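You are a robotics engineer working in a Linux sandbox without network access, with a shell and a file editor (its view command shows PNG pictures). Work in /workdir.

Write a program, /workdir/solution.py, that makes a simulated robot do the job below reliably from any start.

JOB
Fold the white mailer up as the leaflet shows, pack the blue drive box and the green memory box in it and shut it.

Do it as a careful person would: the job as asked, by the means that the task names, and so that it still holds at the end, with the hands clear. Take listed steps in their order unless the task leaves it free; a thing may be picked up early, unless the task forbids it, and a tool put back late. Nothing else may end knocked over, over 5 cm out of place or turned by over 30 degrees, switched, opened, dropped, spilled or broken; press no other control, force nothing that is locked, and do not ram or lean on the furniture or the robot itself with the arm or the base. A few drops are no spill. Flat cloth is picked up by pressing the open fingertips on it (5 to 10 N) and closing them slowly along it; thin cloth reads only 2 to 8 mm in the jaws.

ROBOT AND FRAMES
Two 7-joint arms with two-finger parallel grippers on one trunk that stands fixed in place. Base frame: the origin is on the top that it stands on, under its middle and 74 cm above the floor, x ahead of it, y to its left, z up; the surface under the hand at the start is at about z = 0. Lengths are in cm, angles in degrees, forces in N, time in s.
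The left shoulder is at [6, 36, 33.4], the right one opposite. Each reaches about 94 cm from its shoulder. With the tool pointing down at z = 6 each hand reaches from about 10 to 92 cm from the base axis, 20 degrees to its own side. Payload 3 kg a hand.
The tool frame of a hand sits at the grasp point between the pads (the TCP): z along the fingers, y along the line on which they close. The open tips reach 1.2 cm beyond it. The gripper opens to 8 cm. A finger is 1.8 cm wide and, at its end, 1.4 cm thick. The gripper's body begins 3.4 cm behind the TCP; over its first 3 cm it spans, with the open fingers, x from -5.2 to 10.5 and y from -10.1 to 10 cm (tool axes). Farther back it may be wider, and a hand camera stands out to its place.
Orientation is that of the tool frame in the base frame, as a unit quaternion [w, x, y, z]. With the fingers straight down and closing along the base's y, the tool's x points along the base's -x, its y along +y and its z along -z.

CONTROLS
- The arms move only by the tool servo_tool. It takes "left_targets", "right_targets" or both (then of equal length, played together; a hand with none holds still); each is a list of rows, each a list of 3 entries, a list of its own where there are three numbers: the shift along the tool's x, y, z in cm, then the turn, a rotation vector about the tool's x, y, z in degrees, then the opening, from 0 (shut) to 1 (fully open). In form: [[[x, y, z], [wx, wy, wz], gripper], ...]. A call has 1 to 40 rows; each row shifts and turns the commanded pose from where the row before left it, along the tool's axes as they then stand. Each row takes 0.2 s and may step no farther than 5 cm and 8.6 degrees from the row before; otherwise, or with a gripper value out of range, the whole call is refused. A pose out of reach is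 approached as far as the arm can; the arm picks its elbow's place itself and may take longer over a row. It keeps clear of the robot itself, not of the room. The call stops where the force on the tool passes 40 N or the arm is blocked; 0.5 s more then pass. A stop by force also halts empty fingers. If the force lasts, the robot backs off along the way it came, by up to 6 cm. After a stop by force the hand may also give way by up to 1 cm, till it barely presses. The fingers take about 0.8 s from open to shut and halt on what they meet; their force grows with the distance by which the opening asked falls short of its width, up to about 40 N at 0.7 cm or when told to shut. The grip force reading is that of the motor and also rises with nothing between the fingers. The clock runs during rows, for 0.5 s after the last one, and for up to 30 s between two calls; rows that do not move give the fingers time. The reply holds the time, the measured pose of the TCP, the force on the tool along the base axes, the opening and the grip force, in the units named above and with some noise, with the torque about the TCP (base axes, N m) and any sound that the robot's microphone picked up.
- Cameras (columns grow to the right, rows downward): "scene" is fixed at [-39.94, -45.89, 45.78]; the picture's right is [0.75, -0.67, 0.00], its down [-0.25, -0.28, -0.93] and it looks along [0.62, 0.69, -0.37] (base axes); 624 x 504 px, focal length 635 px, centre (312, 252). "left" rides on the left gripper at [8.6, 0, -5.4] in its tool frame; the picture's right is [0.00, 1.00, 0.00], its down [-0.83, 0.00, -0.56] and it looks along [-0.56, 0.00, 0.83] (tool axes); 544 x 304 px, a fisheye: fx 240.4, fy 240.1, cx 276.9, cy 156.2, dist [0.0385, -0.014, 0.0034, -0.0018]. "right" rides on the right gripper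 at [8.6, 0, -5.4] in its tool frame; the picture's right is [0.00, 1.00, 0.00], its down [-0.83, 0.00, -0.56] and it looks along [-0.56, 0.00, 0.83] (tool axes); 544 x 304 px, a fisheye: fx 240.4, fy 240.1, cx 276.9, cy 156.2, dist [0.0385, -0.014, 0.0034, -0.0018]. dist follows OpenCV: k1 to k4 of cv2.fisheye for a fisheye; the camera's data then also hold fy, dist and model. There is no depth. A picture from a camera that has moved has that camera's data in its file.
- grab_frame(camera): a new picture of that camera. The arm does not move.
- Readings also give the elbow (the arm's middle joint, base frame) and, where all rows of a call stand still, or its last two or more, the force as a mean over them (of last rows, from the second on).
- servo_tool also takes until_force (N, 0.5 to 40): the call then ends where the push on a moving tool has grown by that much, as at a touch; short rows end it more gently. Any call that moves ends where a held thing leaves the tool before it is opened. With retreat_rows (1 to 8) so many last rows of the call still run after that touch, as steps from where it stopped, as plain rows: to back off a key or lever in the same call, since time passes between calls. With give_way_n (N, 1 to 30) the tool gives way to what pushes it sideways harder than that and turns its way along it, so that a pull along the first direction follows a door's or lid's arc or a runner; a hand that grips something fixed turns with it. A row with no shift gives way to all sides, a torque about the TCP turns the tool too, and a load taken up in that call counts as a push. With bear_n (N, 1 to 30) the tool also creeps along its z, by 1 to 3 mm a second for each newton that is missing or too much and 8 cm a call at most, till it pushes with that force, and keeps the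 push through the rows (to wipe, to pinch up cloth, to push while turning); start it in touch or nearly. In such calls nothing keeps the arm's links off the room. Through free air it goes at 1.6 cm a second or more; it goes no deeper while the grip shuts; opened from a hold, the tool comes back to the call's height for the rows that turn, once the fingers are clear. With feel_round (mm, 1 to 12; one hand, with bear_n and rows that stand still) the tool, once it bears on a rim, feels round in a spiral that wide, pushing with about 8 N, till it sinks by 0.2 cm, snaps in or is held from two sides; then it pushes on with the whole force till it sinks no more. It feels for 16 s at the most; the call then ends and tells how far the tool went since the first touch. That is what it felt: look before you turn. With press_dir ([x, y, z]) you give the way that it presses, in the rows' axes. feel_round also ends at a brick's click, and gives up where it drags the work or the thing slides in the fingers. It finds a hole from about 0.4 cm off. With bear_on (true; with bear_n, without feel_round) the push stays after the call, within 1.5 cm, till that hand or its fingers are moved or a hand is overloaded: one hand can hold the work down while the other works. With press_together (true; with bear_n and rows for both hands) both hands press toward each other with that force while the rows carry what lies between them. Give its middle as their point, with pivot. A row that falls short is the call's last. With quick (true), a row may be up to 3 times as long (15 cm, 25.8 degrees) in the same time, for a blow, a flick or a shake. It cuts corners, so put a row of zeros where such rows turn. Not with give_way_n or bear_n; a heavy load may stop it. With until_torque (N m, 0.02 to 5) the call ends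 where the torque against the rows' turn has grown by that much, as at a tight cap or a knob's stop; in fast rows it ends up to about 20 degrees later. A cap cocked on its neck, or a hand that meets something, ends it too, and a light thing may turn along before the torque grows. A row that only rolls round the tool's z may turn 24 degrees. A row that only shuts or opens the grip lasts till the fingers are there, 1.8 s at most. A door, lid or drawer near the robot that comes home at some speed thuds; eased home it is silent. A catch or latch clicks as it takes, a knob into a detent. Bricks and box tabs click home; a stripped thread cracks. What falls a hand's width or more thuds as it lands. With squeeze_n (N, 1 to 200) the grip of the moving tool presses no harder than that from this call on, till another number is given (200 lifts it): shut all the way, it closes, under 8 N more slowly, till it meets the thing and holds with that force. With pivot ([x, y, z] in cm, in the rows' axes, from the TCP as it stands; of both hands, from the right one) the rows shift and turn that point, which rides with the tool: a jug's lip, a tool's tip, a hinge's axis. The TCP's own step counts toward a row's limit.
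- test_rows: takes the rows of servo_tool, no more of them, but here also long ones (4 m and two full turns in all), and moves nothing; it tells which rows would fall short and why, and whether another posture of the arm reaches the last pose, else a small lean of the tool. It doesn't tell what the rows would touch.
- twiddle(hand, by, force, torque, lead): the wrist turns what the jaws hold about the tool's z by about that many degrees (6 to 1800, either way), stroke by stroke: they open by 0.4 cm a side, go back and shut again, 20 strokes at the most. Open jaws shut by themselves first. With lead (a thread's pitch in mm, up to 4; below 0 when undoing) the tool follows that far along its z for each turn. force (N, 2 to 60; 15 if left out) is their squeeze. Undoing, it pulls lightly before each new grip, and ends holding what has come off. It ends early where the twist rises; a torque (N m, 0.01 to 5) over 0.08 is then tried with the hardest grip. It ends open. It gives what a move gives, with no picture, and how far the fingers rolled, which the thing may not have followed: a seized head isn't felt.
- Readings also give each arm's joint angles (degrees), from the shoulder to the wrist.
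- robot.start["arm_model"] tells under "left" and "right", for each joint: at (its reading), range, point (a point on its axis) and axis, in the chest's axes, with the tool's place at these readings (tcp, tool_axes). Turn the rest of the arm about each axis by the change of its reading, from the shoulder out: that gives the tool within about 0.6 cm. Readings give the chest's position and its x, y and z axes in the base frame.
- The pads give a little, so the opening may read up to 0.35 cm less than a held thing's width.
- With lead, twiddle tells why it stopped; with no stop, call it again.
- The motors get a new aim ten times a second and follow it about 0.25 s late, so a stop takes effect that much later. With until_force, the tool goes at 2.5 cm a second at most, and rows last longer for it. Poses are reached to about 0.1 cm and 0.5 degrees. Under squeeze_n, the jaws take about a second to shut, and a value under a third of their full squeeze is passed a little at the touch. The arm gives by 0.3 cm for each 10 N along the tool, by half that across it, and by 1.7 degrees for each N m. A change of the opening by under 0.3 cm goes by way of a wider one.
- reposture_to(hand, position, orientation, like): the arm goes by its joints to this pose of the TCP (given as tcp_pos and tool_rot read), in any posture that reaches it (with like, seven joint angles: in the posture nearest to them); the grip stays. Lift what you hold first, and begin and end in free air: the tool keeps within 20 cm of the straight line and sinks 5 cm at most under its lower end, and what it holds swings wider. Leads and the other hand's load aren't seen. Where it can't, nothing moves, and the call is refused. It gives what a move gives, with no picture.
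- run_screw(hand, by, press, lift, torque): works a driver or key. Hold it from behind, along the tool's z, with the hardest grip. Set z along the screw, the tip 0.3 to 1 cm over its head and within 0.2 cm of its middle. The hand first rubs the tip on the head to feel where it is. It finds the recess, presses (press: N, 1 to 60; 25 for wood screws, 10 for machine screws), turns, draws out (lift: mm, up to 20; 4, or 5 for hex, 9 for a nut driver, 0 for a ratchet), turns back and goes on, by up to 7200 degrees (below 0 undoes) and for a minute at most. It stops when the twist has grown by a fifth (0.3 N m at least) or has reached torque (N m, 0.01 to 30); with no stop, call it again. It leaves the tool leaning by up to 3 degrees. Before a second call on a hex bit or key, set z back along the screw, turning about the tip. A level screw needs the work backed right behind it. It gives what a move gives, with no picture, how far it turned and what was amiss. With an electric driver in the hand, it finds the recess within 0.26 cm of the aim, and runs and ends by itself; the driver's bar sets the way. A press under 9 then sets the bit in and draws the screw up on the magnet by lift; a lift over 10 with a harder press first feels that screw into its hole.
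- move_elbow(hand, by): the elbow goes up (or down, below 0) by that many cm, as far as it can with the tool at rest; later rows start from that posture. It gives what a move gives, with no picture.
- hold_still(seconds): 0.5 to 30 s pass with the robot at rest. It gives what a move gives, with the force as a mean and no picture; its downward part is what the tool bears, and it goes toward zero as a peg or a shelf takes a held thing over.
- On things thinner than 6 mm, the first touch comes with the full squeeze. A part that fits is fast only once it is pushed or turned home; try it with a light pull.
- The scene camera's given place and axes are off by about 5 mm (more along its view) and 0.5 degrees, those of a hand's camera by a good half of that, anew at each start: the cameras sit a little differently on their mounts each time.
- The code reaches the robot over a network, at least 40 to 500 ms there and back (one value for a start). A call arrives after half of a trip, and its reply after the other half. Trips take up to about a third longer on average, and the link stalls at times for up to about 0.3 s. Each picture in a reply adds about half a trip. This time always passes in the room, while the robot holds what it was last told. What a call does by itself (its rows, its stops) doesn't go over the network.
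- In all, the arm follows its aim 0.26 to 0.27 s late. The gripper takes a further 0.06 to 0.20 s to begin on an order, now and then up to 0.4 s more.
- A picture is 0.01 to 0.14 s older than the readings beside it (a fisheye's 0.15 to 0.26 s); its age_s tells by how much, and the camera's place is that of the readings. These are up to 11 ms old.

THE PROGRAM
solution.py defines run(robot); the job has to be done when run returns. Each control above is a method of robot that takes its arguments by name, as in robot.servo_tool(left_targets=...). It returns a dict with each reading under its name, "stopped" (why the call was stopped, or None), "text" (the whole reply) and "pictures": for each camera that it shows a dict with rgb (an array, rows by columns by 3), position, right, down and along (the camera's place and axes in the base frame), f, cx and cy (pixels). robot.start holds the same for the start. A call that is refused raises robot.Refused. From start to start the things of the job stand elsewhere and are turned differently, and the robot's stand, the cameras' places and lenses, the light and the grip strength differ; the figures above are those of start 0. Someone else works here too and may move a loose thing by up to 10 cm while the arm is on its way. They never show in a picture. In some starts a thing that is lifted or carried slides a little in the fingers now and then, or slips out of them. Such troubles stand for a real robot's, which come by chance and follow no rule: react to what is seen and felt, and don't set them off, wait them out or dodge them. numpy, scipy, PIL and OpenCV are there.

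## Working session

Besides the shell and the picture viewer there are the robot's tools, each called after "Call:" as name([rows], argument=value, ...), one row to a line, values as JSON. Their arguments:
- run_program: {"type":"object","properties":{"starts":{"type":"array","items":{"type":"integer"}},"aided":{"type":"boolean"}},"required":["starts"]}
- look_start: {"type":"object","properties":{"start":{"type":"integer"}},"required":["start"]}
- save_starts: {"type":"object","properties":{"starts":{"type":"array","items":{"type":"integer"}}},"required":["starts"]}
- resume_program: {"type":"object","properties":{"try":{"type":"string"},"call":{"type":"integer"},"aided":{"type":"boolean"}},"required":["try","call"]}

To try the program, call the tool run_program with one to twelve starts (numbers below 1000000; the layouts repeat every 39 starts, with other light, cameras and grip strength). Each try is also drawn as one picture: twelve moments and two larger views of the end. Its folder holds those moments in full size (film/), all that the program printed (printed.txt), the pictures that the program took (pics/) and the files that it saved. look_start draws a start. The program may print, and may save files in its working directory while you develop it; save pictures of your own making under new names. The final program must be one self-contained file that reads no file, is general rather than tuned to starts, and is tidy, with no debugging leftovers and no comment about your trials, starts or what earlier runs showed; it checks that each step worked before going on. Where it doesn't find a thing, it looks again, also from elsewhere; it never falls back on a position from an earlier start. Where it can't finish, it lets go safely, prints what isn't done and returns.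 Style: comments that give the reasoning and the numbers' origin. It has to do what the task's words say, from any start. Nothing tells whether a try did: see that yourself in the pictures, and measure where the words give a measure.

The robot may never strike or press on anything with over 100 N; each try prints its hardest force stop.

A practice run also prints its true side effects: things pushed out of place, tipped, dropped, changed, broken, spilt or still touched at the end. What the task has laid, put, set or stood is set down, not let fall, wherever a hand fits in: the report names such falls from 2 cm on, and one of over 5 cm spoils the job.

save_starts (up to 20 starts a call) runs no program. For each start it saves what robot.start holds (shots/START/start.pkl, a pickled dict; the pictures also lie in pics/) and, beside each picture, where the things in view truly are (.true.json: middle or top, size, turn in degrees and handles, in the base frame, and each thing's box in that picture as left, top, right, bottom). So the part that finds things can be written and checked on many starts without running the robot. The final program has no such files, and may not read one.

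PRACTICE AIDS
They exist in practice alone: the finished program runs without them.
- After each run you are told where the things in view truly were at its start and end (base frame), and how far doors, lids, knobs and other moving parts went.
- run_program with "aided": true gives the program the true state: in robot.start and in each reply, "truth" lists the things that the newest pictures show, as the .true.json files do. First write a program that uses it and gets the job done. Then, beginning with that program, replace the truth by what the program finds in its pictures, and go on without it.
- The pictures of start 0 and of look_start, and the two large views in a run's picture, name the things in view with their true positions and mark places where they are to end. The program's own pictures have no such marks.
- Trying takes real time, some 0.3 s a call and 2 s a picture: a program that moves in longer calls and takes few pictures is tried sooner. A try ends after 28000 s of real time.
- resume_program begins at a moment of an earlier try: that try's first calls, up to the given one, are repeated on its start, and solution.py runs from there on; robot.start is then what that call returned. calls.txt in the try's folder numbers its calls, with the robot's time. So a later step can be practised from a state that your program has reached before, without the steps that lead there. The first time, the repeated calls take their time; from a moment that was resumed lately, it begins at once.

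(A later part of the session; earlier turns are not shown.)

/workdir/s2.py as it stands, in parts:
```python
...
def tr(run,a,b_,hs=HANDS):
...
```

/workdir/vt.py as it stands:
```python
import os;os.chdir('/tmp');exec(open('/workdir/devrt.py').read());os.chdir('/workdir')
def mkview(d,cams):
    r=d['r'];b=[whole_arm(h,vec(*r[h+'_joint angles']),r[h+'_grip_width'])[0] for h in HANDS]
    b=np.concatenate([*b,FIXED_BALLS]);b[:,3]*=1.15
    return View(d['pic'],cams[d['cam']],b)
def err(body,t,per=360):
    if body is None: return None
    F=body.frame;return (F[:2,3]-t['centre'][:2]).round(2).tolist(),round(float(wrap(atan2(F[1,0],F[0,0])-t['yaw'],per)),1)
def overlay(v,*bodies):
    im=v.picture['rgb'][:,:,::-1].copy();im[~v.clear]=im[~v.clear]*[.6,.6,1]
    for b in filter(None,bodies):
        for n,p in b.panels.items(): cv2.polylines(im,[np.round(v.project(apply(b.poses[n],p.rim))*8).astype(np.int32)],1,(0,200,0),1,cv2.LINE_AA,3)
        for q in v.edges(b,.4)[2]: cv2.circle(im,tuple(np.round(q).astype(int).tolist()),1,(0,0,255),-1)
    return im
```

```bash
cd /workdir && cat src/h_bench.py
```

```text
# ---------------------------------------------------------------- working at the table

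def camera_over(x, y, z, yaw):
    """The tool's pose with its camera here, looking straight down."""
    return shift(x, y, z) @ rz(yaw + 90) @ rx(180) @ inverse(CAMERA_MOUNT)


def poses_of(frame, stroke):
    return [frame @ way.pose for way in stroke]


class Plan(NamedTuple):
    rating: float  # the least room that the arms have on their way
    frame: np.ndarray = None
    hand: str = None
    stroke: list = None
    hold: list = None
    starts: dict = None  # for each hand, one or more postures to begin in


def best_of(plans, enough=2):
    """The first plan that has room enough, or else the best."""
    best = Plan(-np.inf)
    for plan in plans:
        best = max(best, plan, key=lambda p: p[0])
        if best[0] > enough:
            break
    return best


class Bench:
    """What is known of the table and the things on it, and moves that keep clear of them."""

    def __init__(self, rig):
        self.rig, self.cameras = rig, {hand: Camera() for hand in HANDS}
        self.mailer, self.boxes = None, {}
        self.table = self.free = None            # cells of GRID
        self.fixed = cKDTree(GRID.reshape(-1, 3) + (0, 0, 20))  # till it has looked, it stays high
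        self.shunned = {hand: [] for hand in HANDS}  # postures to which no way was found
        self.rest, self.surveys = {}, 0
        for hand in HANDS:
            choices = postures(hand, camera_over(27, 44 * SIDE[hand], 46, 0))
            self.rest[hand] = choices[np.abs(choices[:, [2, 4]]).sum(1).argmin()]

    # ------------------------------------------------------------ planning

    def room(self, other_arm, bodies=None):
        bodies = bodies or [body for body in (self.mailer, *self.boxes.values()) if body]
        points = np.concatenate([np.zeros((1, 3))] + [body.points() for body in bodies])
        return Room(self.fixed, points, other_arm)

    def tracks(self, hand, poses, bodies=None):
        """Rated ways along the poses while the other arm rests."""
        resting = whole_arm(OTHER[hand], self.rest[OTHER[hand]], 8)
        return rated_tracks(hand, self.room(resting, bodies), poses, self.shunned[hand])

    def plan(self, frame, hand, stroke, hold=None, bodies=None):
        """The best postures for a stroke, during which the other hand may keep up a hold."""
        works, ratings = self.tracks(hand, poses_of(frame, stroke), bodies)
        best = Plan(-np.inf, frame, hand, stroke, hold)
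        if len(works) and not hold:
            good = ratings >= min(ratings[0] - 0.3, 1.6)
            return best._replace(rating=ratings[0], starts={hand: works[good, 0]})
        if len(works):
            holder = OTHER[hand]
            holds, hold_ratings = self.tracks(holder, poses_of(frame, hold), bodies)
            for track, rating in zip(works, ratings):
                if rating <= best.rating or not len(holds):
                    break
                swept = whole_arm(hand, track[::2]).reshape(-1, 4)
                apart = np.minimum(gap(whole_arm(holder, holds[:, -1]), swept),
                                   gap(whole_arm(holder, holds[:, 0]), whole_arm(hand, track[0])))
                both = np.minimum(np.minimum(apart, rating), hold_ratings)
                if both.max() > best.rating:
                    starts = {hand: track[0], holder: holds[both.argmax(), 0]}
                    best = best._replace(rating=both.max(), starts=starts)
        return best

    # ------------------------------------------------------------ moving

    def is_resting(self, hand):
        return np.abs(self.rig.joints(hand) - self.rest[hand]).max() < 10

    def route(self, hand, joints):
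        """A way to the nearest of these postures, or else to the first."""
        room, now = self.room(self.rig.balls(OTHER[hand])), self.rig.joints(hand)
        joints = np.atleast_2d(joints)
        routes = [Route(hand, room, now, joints[k], self.rig.width(hand))
                  for k in dict.fromkeys((norm(joints - now).argmin(), 0))
                  if gap(whole_arm(hand, joints[k]), room.other_arm)[0] > -0.5]
        ways = (route.search(*effort) for effort in ((2.5, 100), (1.5, 250), (0.6, 400)) for route in routes)
        return next(filter(None, ways), None)

    def try_travel(self, hand, joints):
        """The robot refuses a leg now and then; another route is then drawn."""
        for _ in range(4):
            corners = self.route(hand, joints)
            if not corners or all(self.rig.reposture(hand, corner) for corner in corners):
                return bool(corners)
        return False

    def travel(self, hand, joints):
        other = OTHER[hand]
        if not (self.try_travel(hand, joints)
                or self.try_travel(other, self.rest[other]) and self.try_travel(hand, joints)):
            self.shunned[hand].append(np.atleast_2d(joints)[0])
            raise Mishap("the %s arm found no free way" % hand)

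    def retire(self, hand):
        if not self.is_resting(hand):
            self.travel(hand, self.rest[hand])

    def take_places(self, plan):
        if plan.rating < -0.5:
            raise Mishap("the arms have no room for the stroke")
        if not plan.hold:
            self.retire(OTHER[plan.hand])
        for hand in sorted(plan.starts, key=self.is_resting):
            self.travel(hand, plan.starts[hand])

    def carry_out(self, plan):
        holder, frame = OTHER[plan.hand], plan.frame
        self.take_places(plan)
        if plan.hold:
            self.rig.perform(holder, frame, plan.hold)
        self.rig.perform(plan.hand, frame, plan.stroke)
        if plan.hold:
            self.let_go(holder, plan.hold)
            self.rig.perform(holder, frame, plan.hold[:1])
            self.retire(holder)

    def let_go(self, hand, hold):
        """End a hold gently: a grip opens before it rises, and a press rises before it opens."""
        if hold[-1].opening == 0:
            self.rig.play(hand, [self.rig.aim[hand]._replace(opening=hold[0].opening)] * 3)
        self.rig.nudge(hand, (0, 0, 0.8), 0.3)

    def back_off(self):
        """Let go of whatever is held, and rise clear of it."""
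        for hand in HANDS:
            if self.rig.pose(hand)[2, 3] < 22:
                opening = min(self.rig.width(hand) + 1.5, 8)
                self.rig.play(hand, [Way(self.rig.pose(hand), opening)] * 2)
                self.rig.nudge(hand, -5 * self.rig.pose(hand)[:3, 2] + (0, 0, 2))

    # ------------------------------------------------------------ looking

    def snap(self, hand):
        balls = np.concatenate([self.rig.balls(hand), self.rig.balls(OTHER[hand]), FIXED_BALLS])
        view = View(self.rig.picture(hand), self.cameras[hand], balls * (1, 1, 1, 1.15))
        if self.free is not None:  # an outline tells nothing unless the table is behind it
            view.clear &= sample(np.float32(self.free), (view.ground - GRID[0, 0])[..., 1::-1]) > 0.9
            view.classify()
        return view

    def view(self, hand, poses):
        """Take a picture from whichever of these poses is the easiest to get to."""
        choices = []
        for pose in poses:
            tracks, ratings = self.tracks(hand, [pose])
            way = np.abs(tracks[:, 0] - self.rig.joints(hand)).max(1)
            choices += zip(ratings - way / 200, tracks[:, 0])
        self.retire(OTHER[hand])
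        self.travel(hand, max(choices, key=lambda choice: choice[0])[1])
        return self.snap(hand)

    def view_over(self, x, y, aside=0):
        """Look down on a point from 37 cm.  Glossy print glares when seen from straight above, so
        the camera may stand aside, with the point in the half of the picture free of fingers."""
        hand = min(HANDS, key=lambda h: 36 * self.is_resting(h) - SIDE[h] * y)
        return self.view(hand, [camera_over(max(x + aside * cos(yaw), 17), y + aside * sin(yaw), 37, yaw)
                                for yaw in range(-90, 91, 45)])

    def survey(self):
        """Look over the whole table with both hands, each time from other places."""
        views = []
        dx, dy, dz = ((0, 0, 0), (6, 8, 4), (10, -6, 8))[self.surveys % 3]
        self.surveys += 1
        for hand in HANDS:
            self.retire(hand)
        for hand in HANDS:
            self.retire(OTHER[hand])
            views.append(self.snap(hand))
            for x, y, yaw in ((16, 16, 0), (20, 0, -90)):
                pose = camera_over(x + dx, (y + dy) * SIDE[hand], 36 + dz, yaw * SIDE[hand])
                views.append(self.view(hand, [pose]))
        return views

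    def get_acquainted(self):
        views = self.survey()
        for camera in self.cameras.values():
            learn_table(camera, views)
        for view in views:
            view.classify()
        mailer, seen = calibrate(find_blank(views), views, self.cameras.values())
        self.table, bare = find_table(views)
        within_reach = self.table & (np.abs(GRID[..., 0] - 20) < 27)
        boxes = {colour: find_box(colour, views, mailer, [], within_reach) for colour in BOXES}
        if seen < 0.7 or None in boxes.values():
            raise Mishap("the mailer and the two boxes were not all seen")
        self.mailer, self.boxes = mailer, boxes
        known = footprint(np.concatenate([body.points() for body in (mailer, *boxes.values())]), 2)
        others = self.table & plan_view(views, lambda view: view.thing)[1] & ~bare & ~known
        others &= ~footprint(FIXED_BALLS, 11)
        others = cv2.morphologyEx(others.astype(np.uint8), cv2.MORPH_OPEN, disc(2)) > 0
        self.free = self.table & ~others
        self.fixed = cKDTree(obstacle_points(others))

    def spot_box(self, colour, views, radius, glimpse=False):
        """Look for a box near where it was.  A glimpse counts only if it shows the whole box,
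        lying flat."""
        old = self.boxes[colour]
        others = [box for box in self.boxes.values() if box is not old]
        near = norm(GRID - old.frame[:3, 3]) < radius
        box = find_box(colour, views, self.mailer, others, self.free & near)
        if not box and views[0].shows(old.frame[:3, 3], 4):  # glare hides its print, but not its outline
            box, seen = refine(lambda values: old.moved(*values), (1, 1, 6), views)
            box = box if seen > 0.8 else None
        if not box or glimpse and not (box.panels is BOXES[colour] and views[0].shows(box.frame[:3, 3], 7)):
            return False
        self.boxes[colour] = box
        return True

    def look(self, believed=None, unsure=None):
        """See where the mailer is and how it is folded, starting from what is believed."""
        self.mailer = believed or self.mailer
        x, y, _ = apply(self.mailer.frame, (0, 1, 0))
        views, guess = [], self.mailer
        for dx, dy in ((0, 0), (6, 10), (6, -10)):
            views.append(self.view_over(x + dx, y + dy))
            if dx:  # the first look has failed, so somebody may have moved it
                guess = max((self.mailer.moved(*step) for step in product(
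                    range(-12, 13, 4), range(-12, 13, 4), range(-40, 41, 20))),
                    key=lambda body: agreement(views, body))
            mailer, seen = fit_mailer(guess, views, unsure or {})
            if seen > 0.7:
                self.mailer = mailer
                for colour in self.boxes:
                    self.spot_box(colour, views, 13, glimpse=True)
                return views
            unsure = {name: (0, 100) for name in BLANK if name != "bottom"} if dx else unsure
        raise Mishap("the mailer does not look as it should")
```

```bash
cd /workdir && cat src/j_job.py src/k_run.py; cat brief.sh last.sh mk.sh build.sh full_dev.py; cat devrt.py
```

```text
# ---------------------------------------------------------------- the job

class Task(NamedTuple):
    """One way of making a fold."""
    side: int  # of the mailer, from which the working hand comes; 0 for either
    stroke: list
    hold: list = None


def spots(xs, ys, yaws):
    return [vec(*spot) for spot in product(xs, ys, yaws)]


# Both arms have to reach the mailer, and raised card has to clear the post, the arms' feet and
# the leaflet.  That leaves these spots (x, y, yaw), among which each step picks with the model.
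LID_AWAY = spots((8, 6), (0,), (-90,))
LID_ASIDE = spots((13, 11), (-7, -4), (-135,))
LID_NEAR = (spots((32, 30, 27), (-3, -10), (110, 100)) + spots((25,), (-10,), (110,))
            + spots((22, 21, 19), (-8, -6), (120, 130)))
FLAT_NEAR = LID_NEAR + spots((25, 22), (0, -4), (90, 105))
WALLS_UP = spots((21, 24, 27), (5, 8), (108, 95))
AHEAD = spots((21, 26), (0,), (65, 90, 115))
FOR_WING = {side: spots((21, 24), (-15 * side,), (90 - 30 * side, 90 - 15 * side))
            + spots((28,), (-10 * side,), (90 - 30 * side,)) for side in (1, -1)}
FOR_LID = [vec(x, y * side, 90 + yaw * side) for side in (1, -1) for x, y, yaw in (
    (24, -10, 15), (24, -5, 15), (20, -10, 30), (20, -5, 30), (20, 0, 20), (24, 0, 0))]


class Job(Mover):
    """The steps."""

    def __init__(self, rig):
        super().__init__(rig)
        self.zone = np.zeros(GRID.shape[:2], bool)  # the cells that the mailer needs

    def attempt(self, what, step, is_done, look, tries=5):
        """Repeat a step till it is done.  After a mishap the hands let go and look again."""
        upset = False
        for tries_left in range(tries, -1, -1):
            try:
                if upset:
                    self.back_off()
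                    look()
                upset = False
                if is_done():
                    return
                if tries_left:
                    step()
            except Mishap as mishap:
                print("%s: %s" % (what, mishap))
                upset = True
        raise Unfinished(what)

    def clear_zone(self, zone):
        for colour in sorted(self.boxes, key=lambda colour: self.boxes[colour].frame[0, 3]):
            self.attempt("setting the %s box aside" % colour,
                         lambda: self.set_aside(colour, zone | self.zone),
                         lambda: not np.any(zone & footprint(self.boxes[colour].points(), 0)),
                         lambda: self.search_box(colour), tries=8)

    def carry_out_clear(self, plan, frames):
        """Carry out a plan that takes the mailer through these frames, with no box in its way."""
        points = [self.mailer.at(frame).points() for frame in frames]
        for way in (plan.stroke or []) + (plan.hold or []):
            balls = hand_balls((plan.frame @ way.pose)[None], way.opening)[0]
            points.append(balls[balls[:, 2] - balls[:, 3] < 2, :3])
        self.clear_zone(footprint(np.concatenate(points), 2))
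        self.carry_out(plan)

    def plan_fold(self, frame, tasks, folds):
        """The best plan for the tasks with the mailer in this frame; `folds` are the angles that
        its creases go through."""
        states = [self.mailer.at(frame).folded(angles) for angles in ({}, *folds)]
        round_mailer = min(map(self.room_for, states)) + 0.5
        plans = []
        for task, hand in product(tasks, HANDS):
            pressed = [way.pose[:3, 3] for way in task.stroke + (task.hold or []) if way.force]
            room = min(round_mailer, self.table_round(frame, [(0, 0, 0)] + pressed))
            if room > 0.2 and SIDE[hand] * task.side * frame[1, 0] >= 0:
                plan = self.plan(frame, hand, task.stroke, task.hold, states)
                plans.append(plan._replace(rating=min(plan.rating, room)))
        return best_of(plans)

    def make_room(self, rate, choice_of_spots):
        """Bring the mailer to where the arms have room; rate(frame) tells how much they have."""
        def distance(spot):
            return norm(way_to(self.mailer.frame, spot) / (1, 1, 4))

        def move():
            plan, frames = self.plan_move(spot)
            self.carry_out_clear(plan, frames)
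            self.look(self.mailer.at(frames[-1]))

        def is_there():
            return distance(spot) < 0.6 or rate(self.mailer.frame) > min(rating - 0.6, 1.5)

        if rate(self.mailer.frame) < 1.5:
            rating, spot = best_of((rate(on_table(*spot)), spot)
                                   for spot in sorted(choice_of_spots, key=distance))[:2]
            if rating < 0:
                raise Mishap("there is no room for it anywhere")
            self.attempt("moving the mailer", move, is_there, self.look, tries=10)

    def make_fold(self, tasks, folds, choice_of_spots):
        self.make_room(lambda frame: self.plan_fold(frame, tasks, folds).rating, choice_of_spots)
        self.carry_out_clear(self.plan_fold(self.mailer.frame, tasks, folds), [self.mailer.frame])

    def fold(self, what, tasks, folds, choice_of_spots, is_done):
        """Repeat a fold till is_done(angles) holds for the angles that are seen.  tasks(angles)
        gives ways to make it, and the last of `folds` is what should stay of it."""
        unsure = {name: (0, 96) for name in folds[-1]}

        def step():
            self.make_fold(tasks(self.mailer.angles), folds, choice_of_spots)
            self.look(self.mailer.folded(folds[-1]), unsure)

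        self.attempt(what, step, lambda: is_done(self.mailer.angles), lambda: self.look(unsure=unsure))

    def ear(self, wall, side, pitches, choice_of_spots):
        name, end = (wall + " ear", side), 1 if wall == "back" else -1

        def tasks(angles):
            point = vec(-6 * side, 7.7 * end, CARD)
            return [Task(side, fold_ear(side, end, angles[name], pitch),
                         bear_down(point, attitude(-side, 0, 6, pitch))) for pitch in pitches]

        self.fold("folding a %s ear" % wall, tasks, [{name: 82}], choice_of_spots,
                  lambda angles: angles[name] > 70)

    def wall(self, name, side, pitches, choice_of_spots):
        def tasks(angles):
            return [Task(0, fold_wall(side, 1 if name == "back" else -1, angles[name], *pitches))]

        self.fold("folding the %s wall" % name, tasks, [{name: a} for a in (6, 20, 93, 45)],
                  choice_of_spots, lambda angles: angles[name] > 36)

    def side(self, side):
        outer, top, inner = strip = [(name, side) for name in ("outer", "top", "inner")]
        walls = {"back": 83.8, "front": 83.8}  # they spring out till their ears jam in the side
        choice_of_spots = LID_NEAR if side == 1 else WALLS_UP
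        clicks = self.rig.clicks

        def lifts(angles):
            hold = bear_down(vec(-16.5, 0, CARD), attitude(-1, 0, 8, 8))
            return [Task(side, lift_side(side), hold if side == 1 else hold_front(1, angles["front"]))]

        def rolls(angles):
            hold = hold_walls(-1, angles["back"], angles["front"])
            return [Task(side, roll_side(side, angles[outer], angles[top]),
                         hold if side == 1 else hold_front(1, angles["front"]))]

        self.fold("lifting a side", lifts, [{outer: 64}, {outer: 27}], choice_of_spots,
                  lambda angles: angles[outer] > 11)
        self.fold("rolling a side over", rolls, [walls, dict.fromkeys(strip, 90) | walls], choice_of_spots,
                  lambda angles: angles[outer] > 75 and self.rig.clicks >= clicks + 2)
        self.mailer = self.mailer.folded(dict.fromkeys(strip, 90) | walls)

    def fold_up(self):
        lid_away = self.mailer.frame[0, 1] > 0
        way = [LID_AWAY[0], LID_ASIDE[0]] if lid_away else [LID_NEAR[0]]
        frames = frames_along(self.mailer.frame, way + [(22, -8, 120), (26, -10, 105), WALLS_UP[0]])
        self.zone = footprint(np.concatenate([self.mailer.at(frame).points() for frame in frames]), 2)
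        # A box near a shoulder takes a tilted hand, for which there is room while the card is flat.
        self.clear_zone(self.zone | footprint(FIXED_BALLS[len(POST_BALLS):], 20))
        for side in (1, -1):
            self.ear("back", side, *(((-18, -10), LID_AWAY) if lid_away else ((14,), FLAT_NEAR)))
        # The hand that bends the back wall sweeps over the right front ear, so that ear waits.
        if lid_away:  # only with its lid raised is the blank short enough to be turned round
            self.wall("back", -1, (-45, 12), LID_ASIDE)
            self.ear("front", -1, (-3, -12), LID_NEAR)
        else:  # while the lid can slide under the post, the front ear is sure to be over the table
            self.ear("front", -1, (-3, -12), FLAT_NEAR)
            self.wall("back", 1, (-25, 35), LID_NEAR)
        self.ear("front", 1, (-3, -12), LID_NEAR)
        self.wall("front", 1, (45, -12), LID_NEAR)
        for side in (1, -1):
            self.side(side)

    def pack(self, colour):
        def plans(frame):
            mailer = self.mailer.at(frame)
            for taking in self.pick_plans(self.boxes[colour].frame, self.bystanders(colour, mailer), (0,)):
                for stroke in pack(colour):
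                    putting = self.plan(frame, taking.hand, stroke, None, [mailer])
                    if putting.rating > 1 and self.room_for(mailer) > 1:
                        yield from islice(self.transfer_plans(colour, taking, putting, mailer), 14)

        def rate(frame):
            return best_of(plans(frame), 1.5).rating

        def step():
            if self.is_on_edge(colour):
                return self.draw_out(colour)
            mailer, plan = self.mailer, best_of(plans(self.mailer.frame), 1.5)
            if plan.rating > 0.8:
                self.transfer(colour, plan)
                return look()
            if any(rate(on_table(*spot)) > 1.5 for spot in AHEAD):
                self.make_room(rate, AHEAD)
            if self.mailer is mailer:  # no other spot for it helps, so the box has to move
                points = mailer.points(), self.boxes[colour].points()
                self.set_aside(colour, footprint(points[0], 6) | footprint(points[1], 2))

        def look():
            box = self.boxes.pop(colour)
            try:
                if any(lies_inside(view, self.mailer, colour) for view in self.look()):
                    box = None
            finally:
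                if box:
                    self.boxes[colour] = box
            if box:
                self.search_box(colour)

        self.attempt("packing the %s box" % colour, step, lambda: colour not in self.boxes, look, tries=10)

    def wing(self, side):
        def tasks(angles):
            hold = take_front(-3.4 * side, attitude(-side, 0, 3), angles["front"])
            return [Task(side, fold_wing(side, lean), hold) for lean in (17, 12)]

        name = "wing", side
        self.fold("folding a wing", tasks, [{name: 90}], FOR_WING[side], lambda angles: angles[name] > 80)

    def tuck(self):
        def tasks(angles):
            lid = self.mailer.at(np.eye(4)).poses["lid"]
            return [Task(side, fold_tuck(side, lean, lid), hold_side(-side))
                    for lean in (3, 12) for side in (1, -1)]

        self.fold("folding the tuck flap", tasks, [{"tuck": 25}], FOR_LID,
                  lambda angles: angles["tuck"] > 15)

    def shut(self):
        def tasks(angles):
            tuck = self.mailer.at(np.eye(4)).poses["tuck"]
            is_open = angles["lid"] < 20 and angles["tuck"] < 50
            return [Task(side, square_tuck(side, lean, tuck) * int(is_open) + shut_lid(side, lean),
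                         hold_side(-side)) for lean in (3, 12) for side in (1, -1)]

        self.fold("shutting the lid", tasks, [{"lid": 50}, {"lid": 96, "tuck": 84}], FOR_LID,
                  lambda angles: angles["lid"] > 88 and angles["tuck"] > 60)

    def find_things(self):
        for hand in HANDS:
            self.rig.nudge(hand, (0, 0, 10), 4)
        self.attempt("finding the things", self.get_acquainted, lambda: self.free is not None, lambda: None)

    def pack_both(self):
        for colour in ("green", "blue"):
            self.pack(colour)

    def close_up(self):
        for side in (-1, 1):
            self.wing(side)
        self.tuck()
        self.shut()

    def stand_back(self):
        self.back_off()
        for hand in HANDS:
            self.retire(hand)


def run(robot):
    job = Job(Rig(robot))
    steps = [("find the things", job.find_things), ("fold the mailer", job.fold_up),
             ("pack the two boxes", job.pack_both), ("shut the mailer", job.close_up)]
    try:
        while steps:
            steps[0][1]()
            print("Done:", steps.pop(0)[0])
    except Exception as failure:  # whatever it is, the hands still let go and draw back
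        print("Gave up on %s.  Not done: %s." % (failure, ", ".join(name for name, _ in steps)))
    try:
        job.stand_back()
    except Mishap as mishap:
        print("The hands could not draw fully back:", mishap)
./last.sh ${1:-4} ${2:-110} | grep -E '^[0-9]+_start|^!|stopped|REFUSED|CRASH|END|OOR|thud' | sed 's/; the commanded.*//;s/stopped in row [0-9]* //;s/ hand//' | uniq
# ./last.sh [n runs] [width] [tail lines]   or   R=094_start1 ./last.sh
d=$(ls -d /workdir/runs/$R* | tail -${1:-1}); [ -d "/workdir/runs/$R" ] && [ -n "$R" ] && d=/workdir/runs/$R
for x in $d; do basename $x; sed 's/  */ /g;s/\[ /[/g;s/ \]/]/g;s/out of reach, approached as far as the arm can/OOR/;s/(1 is at the shoulder)//' $x/log.txt | grep -v posture | sed -E "s/: the force on the tool passed its limit//;s/ \(the readings.*//;s/ [lr][0-9]+:-?0\.[0-2][0-9]//g;s/ true \[-?0\.[0-2]? -?0\.[0-2]? -?0\.[0-7]?\]//;s/ [lr][fb]e(89|90)//g;s/left ([0-9-])/L\1/g;s/right ([0-9-])/R\1/g" | cut -c1-${2:-200} | tail -${3:-200}; done
# ./mk.sh 'code'  (fresh start)   or   ./mk.sh RUN CALL 'code'  (resume); code goes into run(), j = job
if [ $# -eq 1 ]; then H="j=Dev(robot)"; C="$1"; else H="j=resume(robot,'$1',$2)"; C="$3"; fi
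printf "exec(open('/workdir/devrt.py').read())\n@guard\ndef run(robot):\n    %s;rig=j.rig\n" "$H" > /workdir/solution.py; echo "$C" | sed 's/^/    /' >> /workdir/solution.py
cat src/*.py > solution.py; cp solution.py final.py; python3 -m pyflakes solution.py 2>/dev/null; python3 -c "import ast;ast.parse(open('solution.py').read())"; awk 'length>110' solution.py | wc -l
exec(open('/workdir/devrt.py').read())
@guard
def run(robot):
    j=Dev(robot);rig=j.rig
    j.find_things();j.fold_up();j.pack_both();j.close_up();j.stand_back();log("END",A(j.spy.ang))
"""development runtime: loads src/*.py into one namespace and adds logging"""
import glob,time,pickle,os
for _f in sorted(glob.glob(os.environ.get('SRC','/workdir/src')+'/*.py')): exec(compile(open(_f).read(),_f,'exec'))
np.set_printoptions(precision=1,suppress=True,linewidth=200)
LOG=open('log.txt','w');ST=open('states.pkl','wb')
def log(*a): print(*a,file=LOG,flush=True)
SH={'back wall':'back','front wall':'front','lid':'lid','tuck flap':'tuck'}
for _s,_n in((1,'right'),(-1,'left')):
    for _a,_b in(('back ear',)*2,('front ear',)*2,('inner wall','inner'),('outer wall','outer'),('wall top','top'),('lid wing','wing')): SH[f'{_n} {_a}']=(_b,_s)
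def short(k): return k[:1].upper() if isinstance(k,str) else 'lr'[k[1]>0]+''.join(w[0] for w in k[0].split())
class Spy:
    N=0
    def __init__(s,robot,n=0):
        s.r=robot;s.start=robot.start;s.Refused=robot.Refused;s.n=n;s.T={};s.ang={};s.last=s.start
        if 'left_tcp_pos' not in s.start: s.start=s.hold_still(seconds=.5)
        s.note(s.start)
    def note(s,r):
        for t in r.get('truth',[]):
            s.T[t['name']]=t
            if 'now' in t: s.ang[SH[t['name'][13:]]]=t['now']
    def M(s): t=s.T['white mailer'];return on_table(*t['centre'][:2],t['yaw'])
    def __getattr__(s,name):
        def f(**kw):
            try: r=getattr(s.r,name)(**kw)
            except s.Refused as e: log('  REFUSED',str(e)[:60],*([kw['hand'],s.last[kw['hand']+'_joint angles'],np.round(kw['like']).tolist(),s.last[OTHER[kw['hand']]+'_joint angles']] if 'like' in kw else []));raise
            s.n+=1;Spy.N=s.n;s.note(r)
            if name=='grab_frame':
                pickle.dump(dict(pic=r['pictures'][kw['camera']],cam=kw['camera'],r={k:v for k,v in s.last.items() if k!='pictures'},T=dict(s.T),ang=dict(s.ang)),open(f'pic{s.n:03d}.pkl','wb'))
            elif 'left_tcp_pos' in r:
                s.last=r;pickle.dump({'n':s.n,**{k:v for k,v in r.items() if k!='pictures'}},ST);ST.flush()
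                if name=='reposture_to' and np.abs(vec(*kw['like'])-r[kw['hand']+'_joint angles']).max()>8: log('  posture',vec(*kw['like']),r[kw['hand']+'_joint angles'])
                for l in r['text'].split('\n'):
                    if not l.startswith(('time','left_','right_','chest','left joints allow','right joints allow','stops so far','hardest press')): log(f'  {s.n}>>',l[:130])
            return r
        return f
def A(d): return ' '.join(f'{short(k)}{v:.0f}' for k,v in d.items() if abs(v)>2.5)
class Dev(Job):
    def __init__(s,robot,n=0):
        s.spy=Spy(robot,n);Job.__init__(s,Rig(s.spy));s.verbose=False
        rig=s.rig;feel=rig.feel
        def f(h,d,F):
            o=feel(h,d,F);s.felt.append(f'{h[0]}{F:.0f}:{o@d:.2f}');return o
        rig.feel=f;s.felt=[]
    def show(s,tag='',hs=HANDS):
        M=s.mailer.frame;I=inverse(M);r=s.rig;t=s.spy.T.get('white mailer')
        log(s.spy.n,tag,*[f'{h[0]}:{(I@r.pose(h)@shift(0,0,TIP))[:3,3]} F{(r.force(h)@M[:3,:3]).round()} w{r.width(h):.1f}' for h in hs if r.pose(h)[2,3]<26],*([spot_of(I@s.spy.M()) if norm(spot_of(I@s.spy.M())/(1,1,4))>.4 else '',f"tilt{t['tilt']}" if t['tilt'] else '',s.delta()] if t else []))
    def once(s): s.attempt=lambda w,step,done,look,tries=1: Job.attempt(s,w,step,done,look,tries)
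    def delta(s):
        o=vars(s).setdefault('shown',dict(s.mailer.angles));d={k:v for k,v in s.spy.ang.items() if abs(v-o[k])>2.5};o.update(d);return ' '.join(f'{short(k)}{v:.0f}' for k,v in d.items())
    def look(s,*a,**k):
        try: o=Job.look(s,*a,**k)
        finally:
            m=s.mailer;t=s.spy.T.get('white mailer')
            log(s.spy.n,f't{s.rig.reading["time"]:.0f}',*s.felt,'see',spot_of(m.frame),A({k:v for k,v in m.angles.items() if abs(v-getattr(s,'old',{}).get(k,0))>2}),*(['| true',spot_of(inverse(m.frame)@s.spy.M()),' '.join(f'{short(k)}{v:.0f}' for k,v in s.spy.ang.items() if abs(v-m.angles[k])>3.5)] if t else []));s.felt=[];s.old=m.angles
        s.save();return o
    def save(s): pickle.dump(dict(cams={h:vars(c) for h,c in s.cameras.items()},m=(s.mailer.frame,s.mailer.angles),boxes={c:b.frame for c,b in s.boxes.items()},sq=s.rig.most_squeeze,rest={k:v for k,v in vars(s).items() if k in('table','free','fixed','packed','zone')}),open(f'job{s.spy.n}.pkl','wb'))
    def load(s,f):
        d=pickle.load(open(f,'rb'));vars(s).update(d['rest']);s.mailer=Body(BLANK,*d['m']);s.boxes={c:Body(BOXES[c],F) for c,F in d['boxes'].items()};s.old=s.mailer.angles
        if s.rig: s.rig.most_squeeze=d.get('sq',200)
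        for h in HANDS: vars(s.cameras[h]).update(d['cams'][h])
    def find_things(s): Job.find_things(s);s.save();log(s.spy.n,'found',*[spot_of(b.frame).round() for b in(s.mailer,*s.boxes.values())])
    def take_places(s,p): s.felt.append(f'{p.hand} {p.rating:.1f}');Job.take_places(s,p)
    def transfer(s,c,p):
        log(s.spy.n,'<transfer',c,p.taking.hand,f'{p.rating:.1f} tilt{acos(-p.taking.stroke[0].pose[2,2]):.0f}',spot_of(p.taking.frame).round(),spot_of(p.putting.frame).round());Job.transfer(s,c,p)
    def draw_out(s,c): log(s.spy.n,'<drag',c,spot_of(s.boxes[c].frame).round());Job.draw_out(s,c)
    def attempt(s,what,step,*a,**k):
        n=[0]
        def st():
            n[0]+=1
            if n[0]>1 and what[:4] not in('movi','pack','sett'): log('! again',s.spy.n,what)
            step()
        Job.attempt(s,what,st,*a,**k)
    def trace(s,every=3):
        "log after every few waypoints"
        rig=s.rig;play=Rig.play.__get__(rig)
        def f(h,ways):
            if len(ways)==1: return play(h,ways)
            cut=[k for k in range(1,len(ways)) if ways[k].opening!=ways[k-1].opening or not np.allclose(ways[k].pose,ways[k-1].pose)][every-1::every]
            for a,b in zip([0]+cut,cut+[len(ways)]):
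                play(h,ways[a:b])
                if ways: s.show(f'w{b-1} o{rig.force(OTHER[h])[2]:.0f}',[h])
        rig.play=f if every else play
def resume(robot,run,n):
    j=Dev(robot,n);j.load(glob.glob(f'/workdir/runs/{run}/job{n}.pkl')[0]);return j
def guard(f):
    def run(robot):
        global print
        import traceback,builtins
        print=lambda *a,**k: builtins.print(*a,**k) if k else log('!',Spy.N,*[str(x)[:110] for x in a])
        try: f(robot)
        except Exception as e: log('CRASH',repr(e),[(x.name,x.lineno) for x in traceback.extract_tb(e.__traceback__)[-5:]])
    return run
```

```bash
cd /workdir && R=105_start1007 ./last.sh 1 170 60; cat > t2.py <<'E'
from s2 import *
tr('105_start1007',28,50)
E
python3 t2.py
```

```text
105_start1007
17 found [20. 4. 102.] [15. -24. -57.] [-0. 22. 133.]
17 <drag green [-0. 22. 133.]
31 <drag green [-0. 22. 133.]
 36>> stopped in row 8 (left hand) at 40 N
 42>> stopped in row 5 (left hand) at 40 N
 44>> stopped in row 7 (left hand) at 40 N
 46>> stopped in row 5 (left hand) at 40 N
! 46 setting the green box aside: stopped in row 5 (left hand) at 40 N (the
51 <drag green [-0. 22. 132.]
 56>> stopped in row 8 (left hand) at 40 N
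 63>> stopped in row 2 (left hand) at 40 N
 65>> stopped in row 3 (left hand) at 40 N
 67>> stopped in row 3 (left hand) at 40 N
! 67 setting the green box aside: stopped in row 3 (left hand) at 40 N (the
72 <drag green [-0. 22. 133.]
 77>> stopped in row 8 (left hand) at 40 N
 79>> stopped in row 4 (left hand) at 40 N
 81>> stopped in row 2 (left hand) at 40 N
! 81 setting the green box aside: stopped in row 2 (left hand) at 40 N (the
86 <drag green [-0. 22. 133.]
 91>> stopped in row 8 (left hand) at 40 N
 98>> stopped in row 3 (left hand) at 40 N
 100>> stopped in row 4 (left hand) at 40 N
 102>> stopped in row 3 (left hand) at 40 N
! 102 setting the green box aside: stopped in row 3 (left hand) at 40 N (the
107 <drag green [-0. 22. 133.]
 112>> stopped in row 8 (left hand) at 40 N
 114>> stopped in row 3 (left hand) at 40 N
 116>> stopped in row 3 (left hand) at 40 N
! 116 setting the green box aside: stopped in row 3 (left hand) at 40 N (the
121 <drag green [-0. 22. 133.]
 126>> stopped in row 8 (left hand) at 40 N
 132>> stopped in row 3 (left hand) at 40 N
 134>> stopped in row 3 (left hand) at 40 N
 136>> stopped in row 3 (left hand) at 40 N
! 136 setting the green box aside: stopped in row 3 (left hand) at 40 N (the
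141 <drag green [-0. 22. 132.]
 146>> stopped in row 8 (left hand) at 40 N
 151>> stopped in row 2 (left hand) at 40 N
 154>> stopped in row 2 (left hand) at 40 N
 156>> stopped in row 2 (left hand) at 40 N
 159>> stopped in row 2 (left hand) at 40 N
 161>> stopped in row 4 (left hand) at 40 N
 163>> stopped in row 3 (left hand) at 40 N
 165>> stopped in row 2 (left hand) at 40 N
! 165 setting the green box aside: stopped in row 2 (left hand) at 40 N (the
CRASH Unfinished('setting the green box aside') [('run', 5), ('fold_up', 164), ('clear_zone', 56), ('attempt', 72), ('attempt', 52)]
28 l[21.1 15.9 2.9] F[ 4 1 12] w0.5/0 
29 l[17.8 9.6 7. ] F[0 0 0] w0.5/0 
30 l[-0. 2.8 26.7] F[0 0 0] w0.5/0 
32 l[ 1.9 2.4 26.7] F[ 1 1 -1] w0.5/0 
34 l[20.6 12.8 10.7] F[0 0 0] w0.5/0 
35 l[21.6 16. 6.4] F[ 0 -1 0] w0.5/0 
36 l[21.7 16.1 3.2] F[0 0 1] w0.5/0 stopped in row 8 (
37 l[21.7 16.1 3.2] F[0 0 1] w0.5/0 
38 l[21.8 16.1 2.4] F[ 8 0 27] w0.5/0 
39 l[21.7 16.1 2.5] F[ 6 1 21] w0.5/0 
40 l[21.7 16. 2.6] F[ 4 0 18] w0.5/0 
41 l[21.7 16. 2.7] F[ 5 2 14] w0.5/0 
42 l[20.4 14.6 2.7] F[1 0 0] w0.5/0 stopped in row 5 (
43 l[20.3 14.6 2.7] F[1 1 1] w0.5/0 
44 l[18.4 12.6 2.8] F[ 0 -1 3] w0.5/0 stopped in row 7 (
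45 l[18.4 12.6 2.8] F[0 0 2] w0.5/0 
46 l[17.5 11.5 2.9] F[0 0 3] w0.5/0 stopped in row 5 (
47 l[17.5 11.5 2.9] F[2 0 2] w2.0/0 
48 l[14. 10.6 8.3] F[0 0 0] w2.0/0 
49 l[14.3 5.6 11.4] F[-1 0 0] w2.0/0 
50 l[ 2. 2.4 26.7] F[0 0 0] w2.0/0 
```

```bash
cd /workdir && R=105_start1004 ./last.sh 1 170 | sed -n 15,70p; cat > t2.py <<'E'
from s2 import *
tr('105_start1004',205,250)
E
python3 t2.py
```

```text
146 <transfer green R2.8 tilt0 [44. -28. 176.] [40. -37. 0.]
165 t492 R2.9 L2.8 see [26.9 -9.6 110.4] | 
180 t538 L1.9 see [26.9 -9.6 110.5] ro28 | rt6 ro23
185 t555 L2.9 see [29.8 -10. 110.2] | rt6 ro23
 195>> heard: click, click
208 t622 L2.7 l22:0.38 see [29. -10.1 104.6] F84 B84 ro91 rt89 ri90 |
213 t637 L2.9 see [26.9 4.8 108.3] |
 218>> stopped in row 3 (left hand) at 40 N
 220>> stopped in row 3 (left hand) at 40 N
 222>> stopped in row 3 (left hand) at 40 N
 225>> stopped in row 1 (left hand) at 40 N
 227>> stopped in row 5 (left hand) at 40 N
 229>> stopped in row 3 (left hand) at 40 N
 231>> stopped in row 4 (left hand) at 40 N
! 234 lifting a side: the left hand met nothing where it should
242 t690 R2.6 see [26.9 4.9 107.3] |
! again 242 lifting a side
 247>> stopped in row 3 (left hand) at 40 N
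267 t752 R2.6 l10:0.42 see [27.1 5.1 107.2] lo33 | lt7 lo22
 278>> heard: click, click
289 t819 R2.4 r24:0.35 see [27. 4.9 107.3] lo91 lt8 li89 | li94 lt86
289 <transfer green R1.1 tilt0 [40. -37. -1.] [27. 5. 107.]
301 t856 R2.8 see [27. 4.9 107.2] lt90 | li94 lt86
301 <transfer blue L2.8 tilt0 [36. 21. -91.] [27. 5. 107.]
312 t885 L3.0 see [26.9 4.9 107.1] | li94 lt86
318 t900 L2.9 see [27.9 10. 120.1] | li94 lt86
333 t946 R2.5 see [27.8 10.2 120.1] lw89 | li94 lt86
340 t969 L2.6 see [27.7 -10.2 59.9] | li94 lt86
354 t1014 L2.5 see [27.7 -10.1 59.7] rw91 | li94 lt85
366 t1056 R2.3 see [27.6 -10. 60.] T25 | li94 lt85
381 t1119 R1.5 see [28.2 -10.6 59.9] L94 T84 | true [0. 0.7 0.1] T90 li95 lt84 L89 B91
END T90 ri91 rw90 rt88 ro90 lw89 li95 lt84 lo90 L89 B91 F84
205 l[ 8.5 -0.2 7.9] F[ 0 -1 -1] w3.1/0 
206 l[ 2.4 -3.2 13.7] F[0 1 0] w3.1/0 
207 l[-3.1 -0.4 26.7] F[0 0 0] w3.1/0 
209 l[-3. -5.3 8.5] F[0 0 0] w3.1/0 
210 l[-2.9 -4.7 4. ] F[-1 0 0] w0.3/36 
211 l[12.3 -8.7 8.4] F[0 0 0] w3.2/0 
212 l[12. -2.9 26.7] F[0 0 0] w3.2/0 
214 l[10.8 -8.9 16.6] F[-1 1 0] w3.2/0 
215 l[20.9 -8.8 8.5] F[ 0 -1 0] w3.2/0 
216 l[20.8 -8.8 8.5] F[0 0 0] w3.2/0 r[-8.2 -1.8 4.3] F[0 0 0] w8.0/0 
217 l[20.9 -8.3 4.1] F[1 0 2] w0.3/36 r[-8.2 -1.8 4.3] F[0 0 0] w8.0/0 
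218 l[20.9 -8.4 4.1] F[-1 -1 1] w0.3/36 r[-8.2 -1.8 4.3] F[1 0 0] w8.0/0 stopped in row 3 (
219 l[20.8 -8.4 4.1] F[-1 1 0] w0.3/36 r[-8.2 -1.8 4.3] F[ 1 0 -1] w8.0/0 
220 l[20.8 -8.5 4.2] F[ 0 -1 2] w0.3/36 r[-8.2 -1.8 4.3] F[0 0 0] w8.0/0 stopped in row 3 (
221 l[20.8 -8.4 4. ] F[1 0 0] w0.3/36 r[-8.2 -1.8 4.3] F[0 0 1] w8.0/0 
222 l[20.7 -8.4 4. ] F[-1 0 0] w0.3/36 r[-8.2 -1.8 4.3] F[0 1 0] w8.0/0 stopped in row 3 (
223 l[20.7 -8.5 4. ] F[1 0 0] w0.3/36 r[-8.2 -1.8 4.3] F[-1 0 0] w8.0/0 
224 l[20.8 -8.5 4.1] F[ 2 -3 4] w0.3/36 r[-8.2 -1.8 4.3] F[0 1 0] w8.0/0 
225 l[20.8 -8.4 4. ] F[ 1 -1 3] w0.3/36 r[-8.2 -1.8 4.3] F[0 0 0] w8.0/0 stopped in row 1 (
226 l[20.8 -8.5 4. ] F[0 0 0] w0.3/36 r[-8.2 -1.8 4.3] F[0 1 0] w8.0/0 
227 l[20.7 -8.5 4. ] F[1 0 0] w0.3/36 r[-8.2 -1.8 4.3] F[ 0 -1 -1] w8.0/0 stopped in row 5 (
228 l[20.7 -8.5 4. ] F[0 0 1] w0.3/36 r[-8.2 -1.8 4.3] F[0 0 1] w8.0/0 
229 l[20.7 -8.5 3.9] F[1 0 4] w0.3/36 r[-8.2 -1.8 4.3] F[0 0 0] w8.0/0 stopped in row 3 (
230 l[20.7 -8.5 3.9] F[ 0 0 -1] w0.3/36 r[-8.2 -1.8 4.3] F[0 0 0] w8.0/0 
231 l[20.7 -8.7 4. ] F[ 0 -1 1] w0.3/36 r[-8.2 -1.8 4.3] F[0 0 0] w8.0/0 stopped in row 4 (
232 l[20.7 -8.6 4. ] F[0 0 0] w0.3/36 r[-8.2 -1.8 4.3] F[0 0 0] w8.0/0 
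233 l[20.8 -8.7 3.9] F[ 3 -1 4] w0.3/36 r[-8.2 -1.8 4.3] F[ 1 0 -1] w8.0/0 
234 l[20.7 -8.6 3.8] F[ 1 1 -1] w0.3/36 r[-8.2 -1.8 4.3] F[ 1 0 -2] w8.0/0 
235 l[20.6 -8.6 3.9] F[1 1 0] w1.8/0 r[-8.2 -1.8 4.3] F[0 0 0] w8.0/0 
236 l[22.2 -9.3 10.7] F[ 0 -1 0] w1.8/0 r[-8.2 -1.8 4.3] F[-1 0 -1] w8.0/0 
237 l[22.2 -9.2 10.7] F[1 1 0] w1.8/0 r[-8.2 -1.8 4.3] F[ 0 0 -1] w8.0/0 
238 l[22.2 -9.2 10.7] F[1 0 0] w1.8/0 r[-7.4 -2. 11.3] F[-1 0 0] w8.0/0 
239 l[22.2 -9.2 10.7] F[0 0 0] w1.8/0 
240 l[15. -7.6 16.9] F[0 1 0] w1.8/0 
241 l[11.6 -0. 26.7] F[0 0 1] w1.8/0 
243 l[18.1 -9.1 17.1] F[0 0 1] w1.8/0 
244 l[20.9 -9. 8.5] F[0 0 0] w1.8/0 
245 l[20.9 -9. 8.5] F[ 0 -1 0] w1.8/0 r[-8. -1.5 4.3] F[0 0 1] w8.0/0 
246 l[20.9 -8.6 4. ] F[ 0 -1 1] w0.3/36 r[-8. -1.5 4.3] F[ 1 -1 0] w8.0/0 
247 l[20.9 -8.7 4. ] F[-1 -1 2] w0.3/36 r[-8. -1.5 4.3] F[0 1 0] w8.0/0 stopped in row 3 (
248 l[20.8 -8.6 4. ] F[ 0 -1 2] w0.3/36 r[-8. -1.5 4.3] F[ 0 -1 0] w8.0/0 
249 l[20.9 -8.6 3.9] F[ 1 -2 15] w0.3/36 r[-8.1 -1.5 4.3] F[0 0 1] w8.0/0 
250 l[20.8 -8.6 3.8] F[11 2 43] w0.3/37 r[-8. -1.5 4.3] F[ 0 0 -1] w8.0/0 
```

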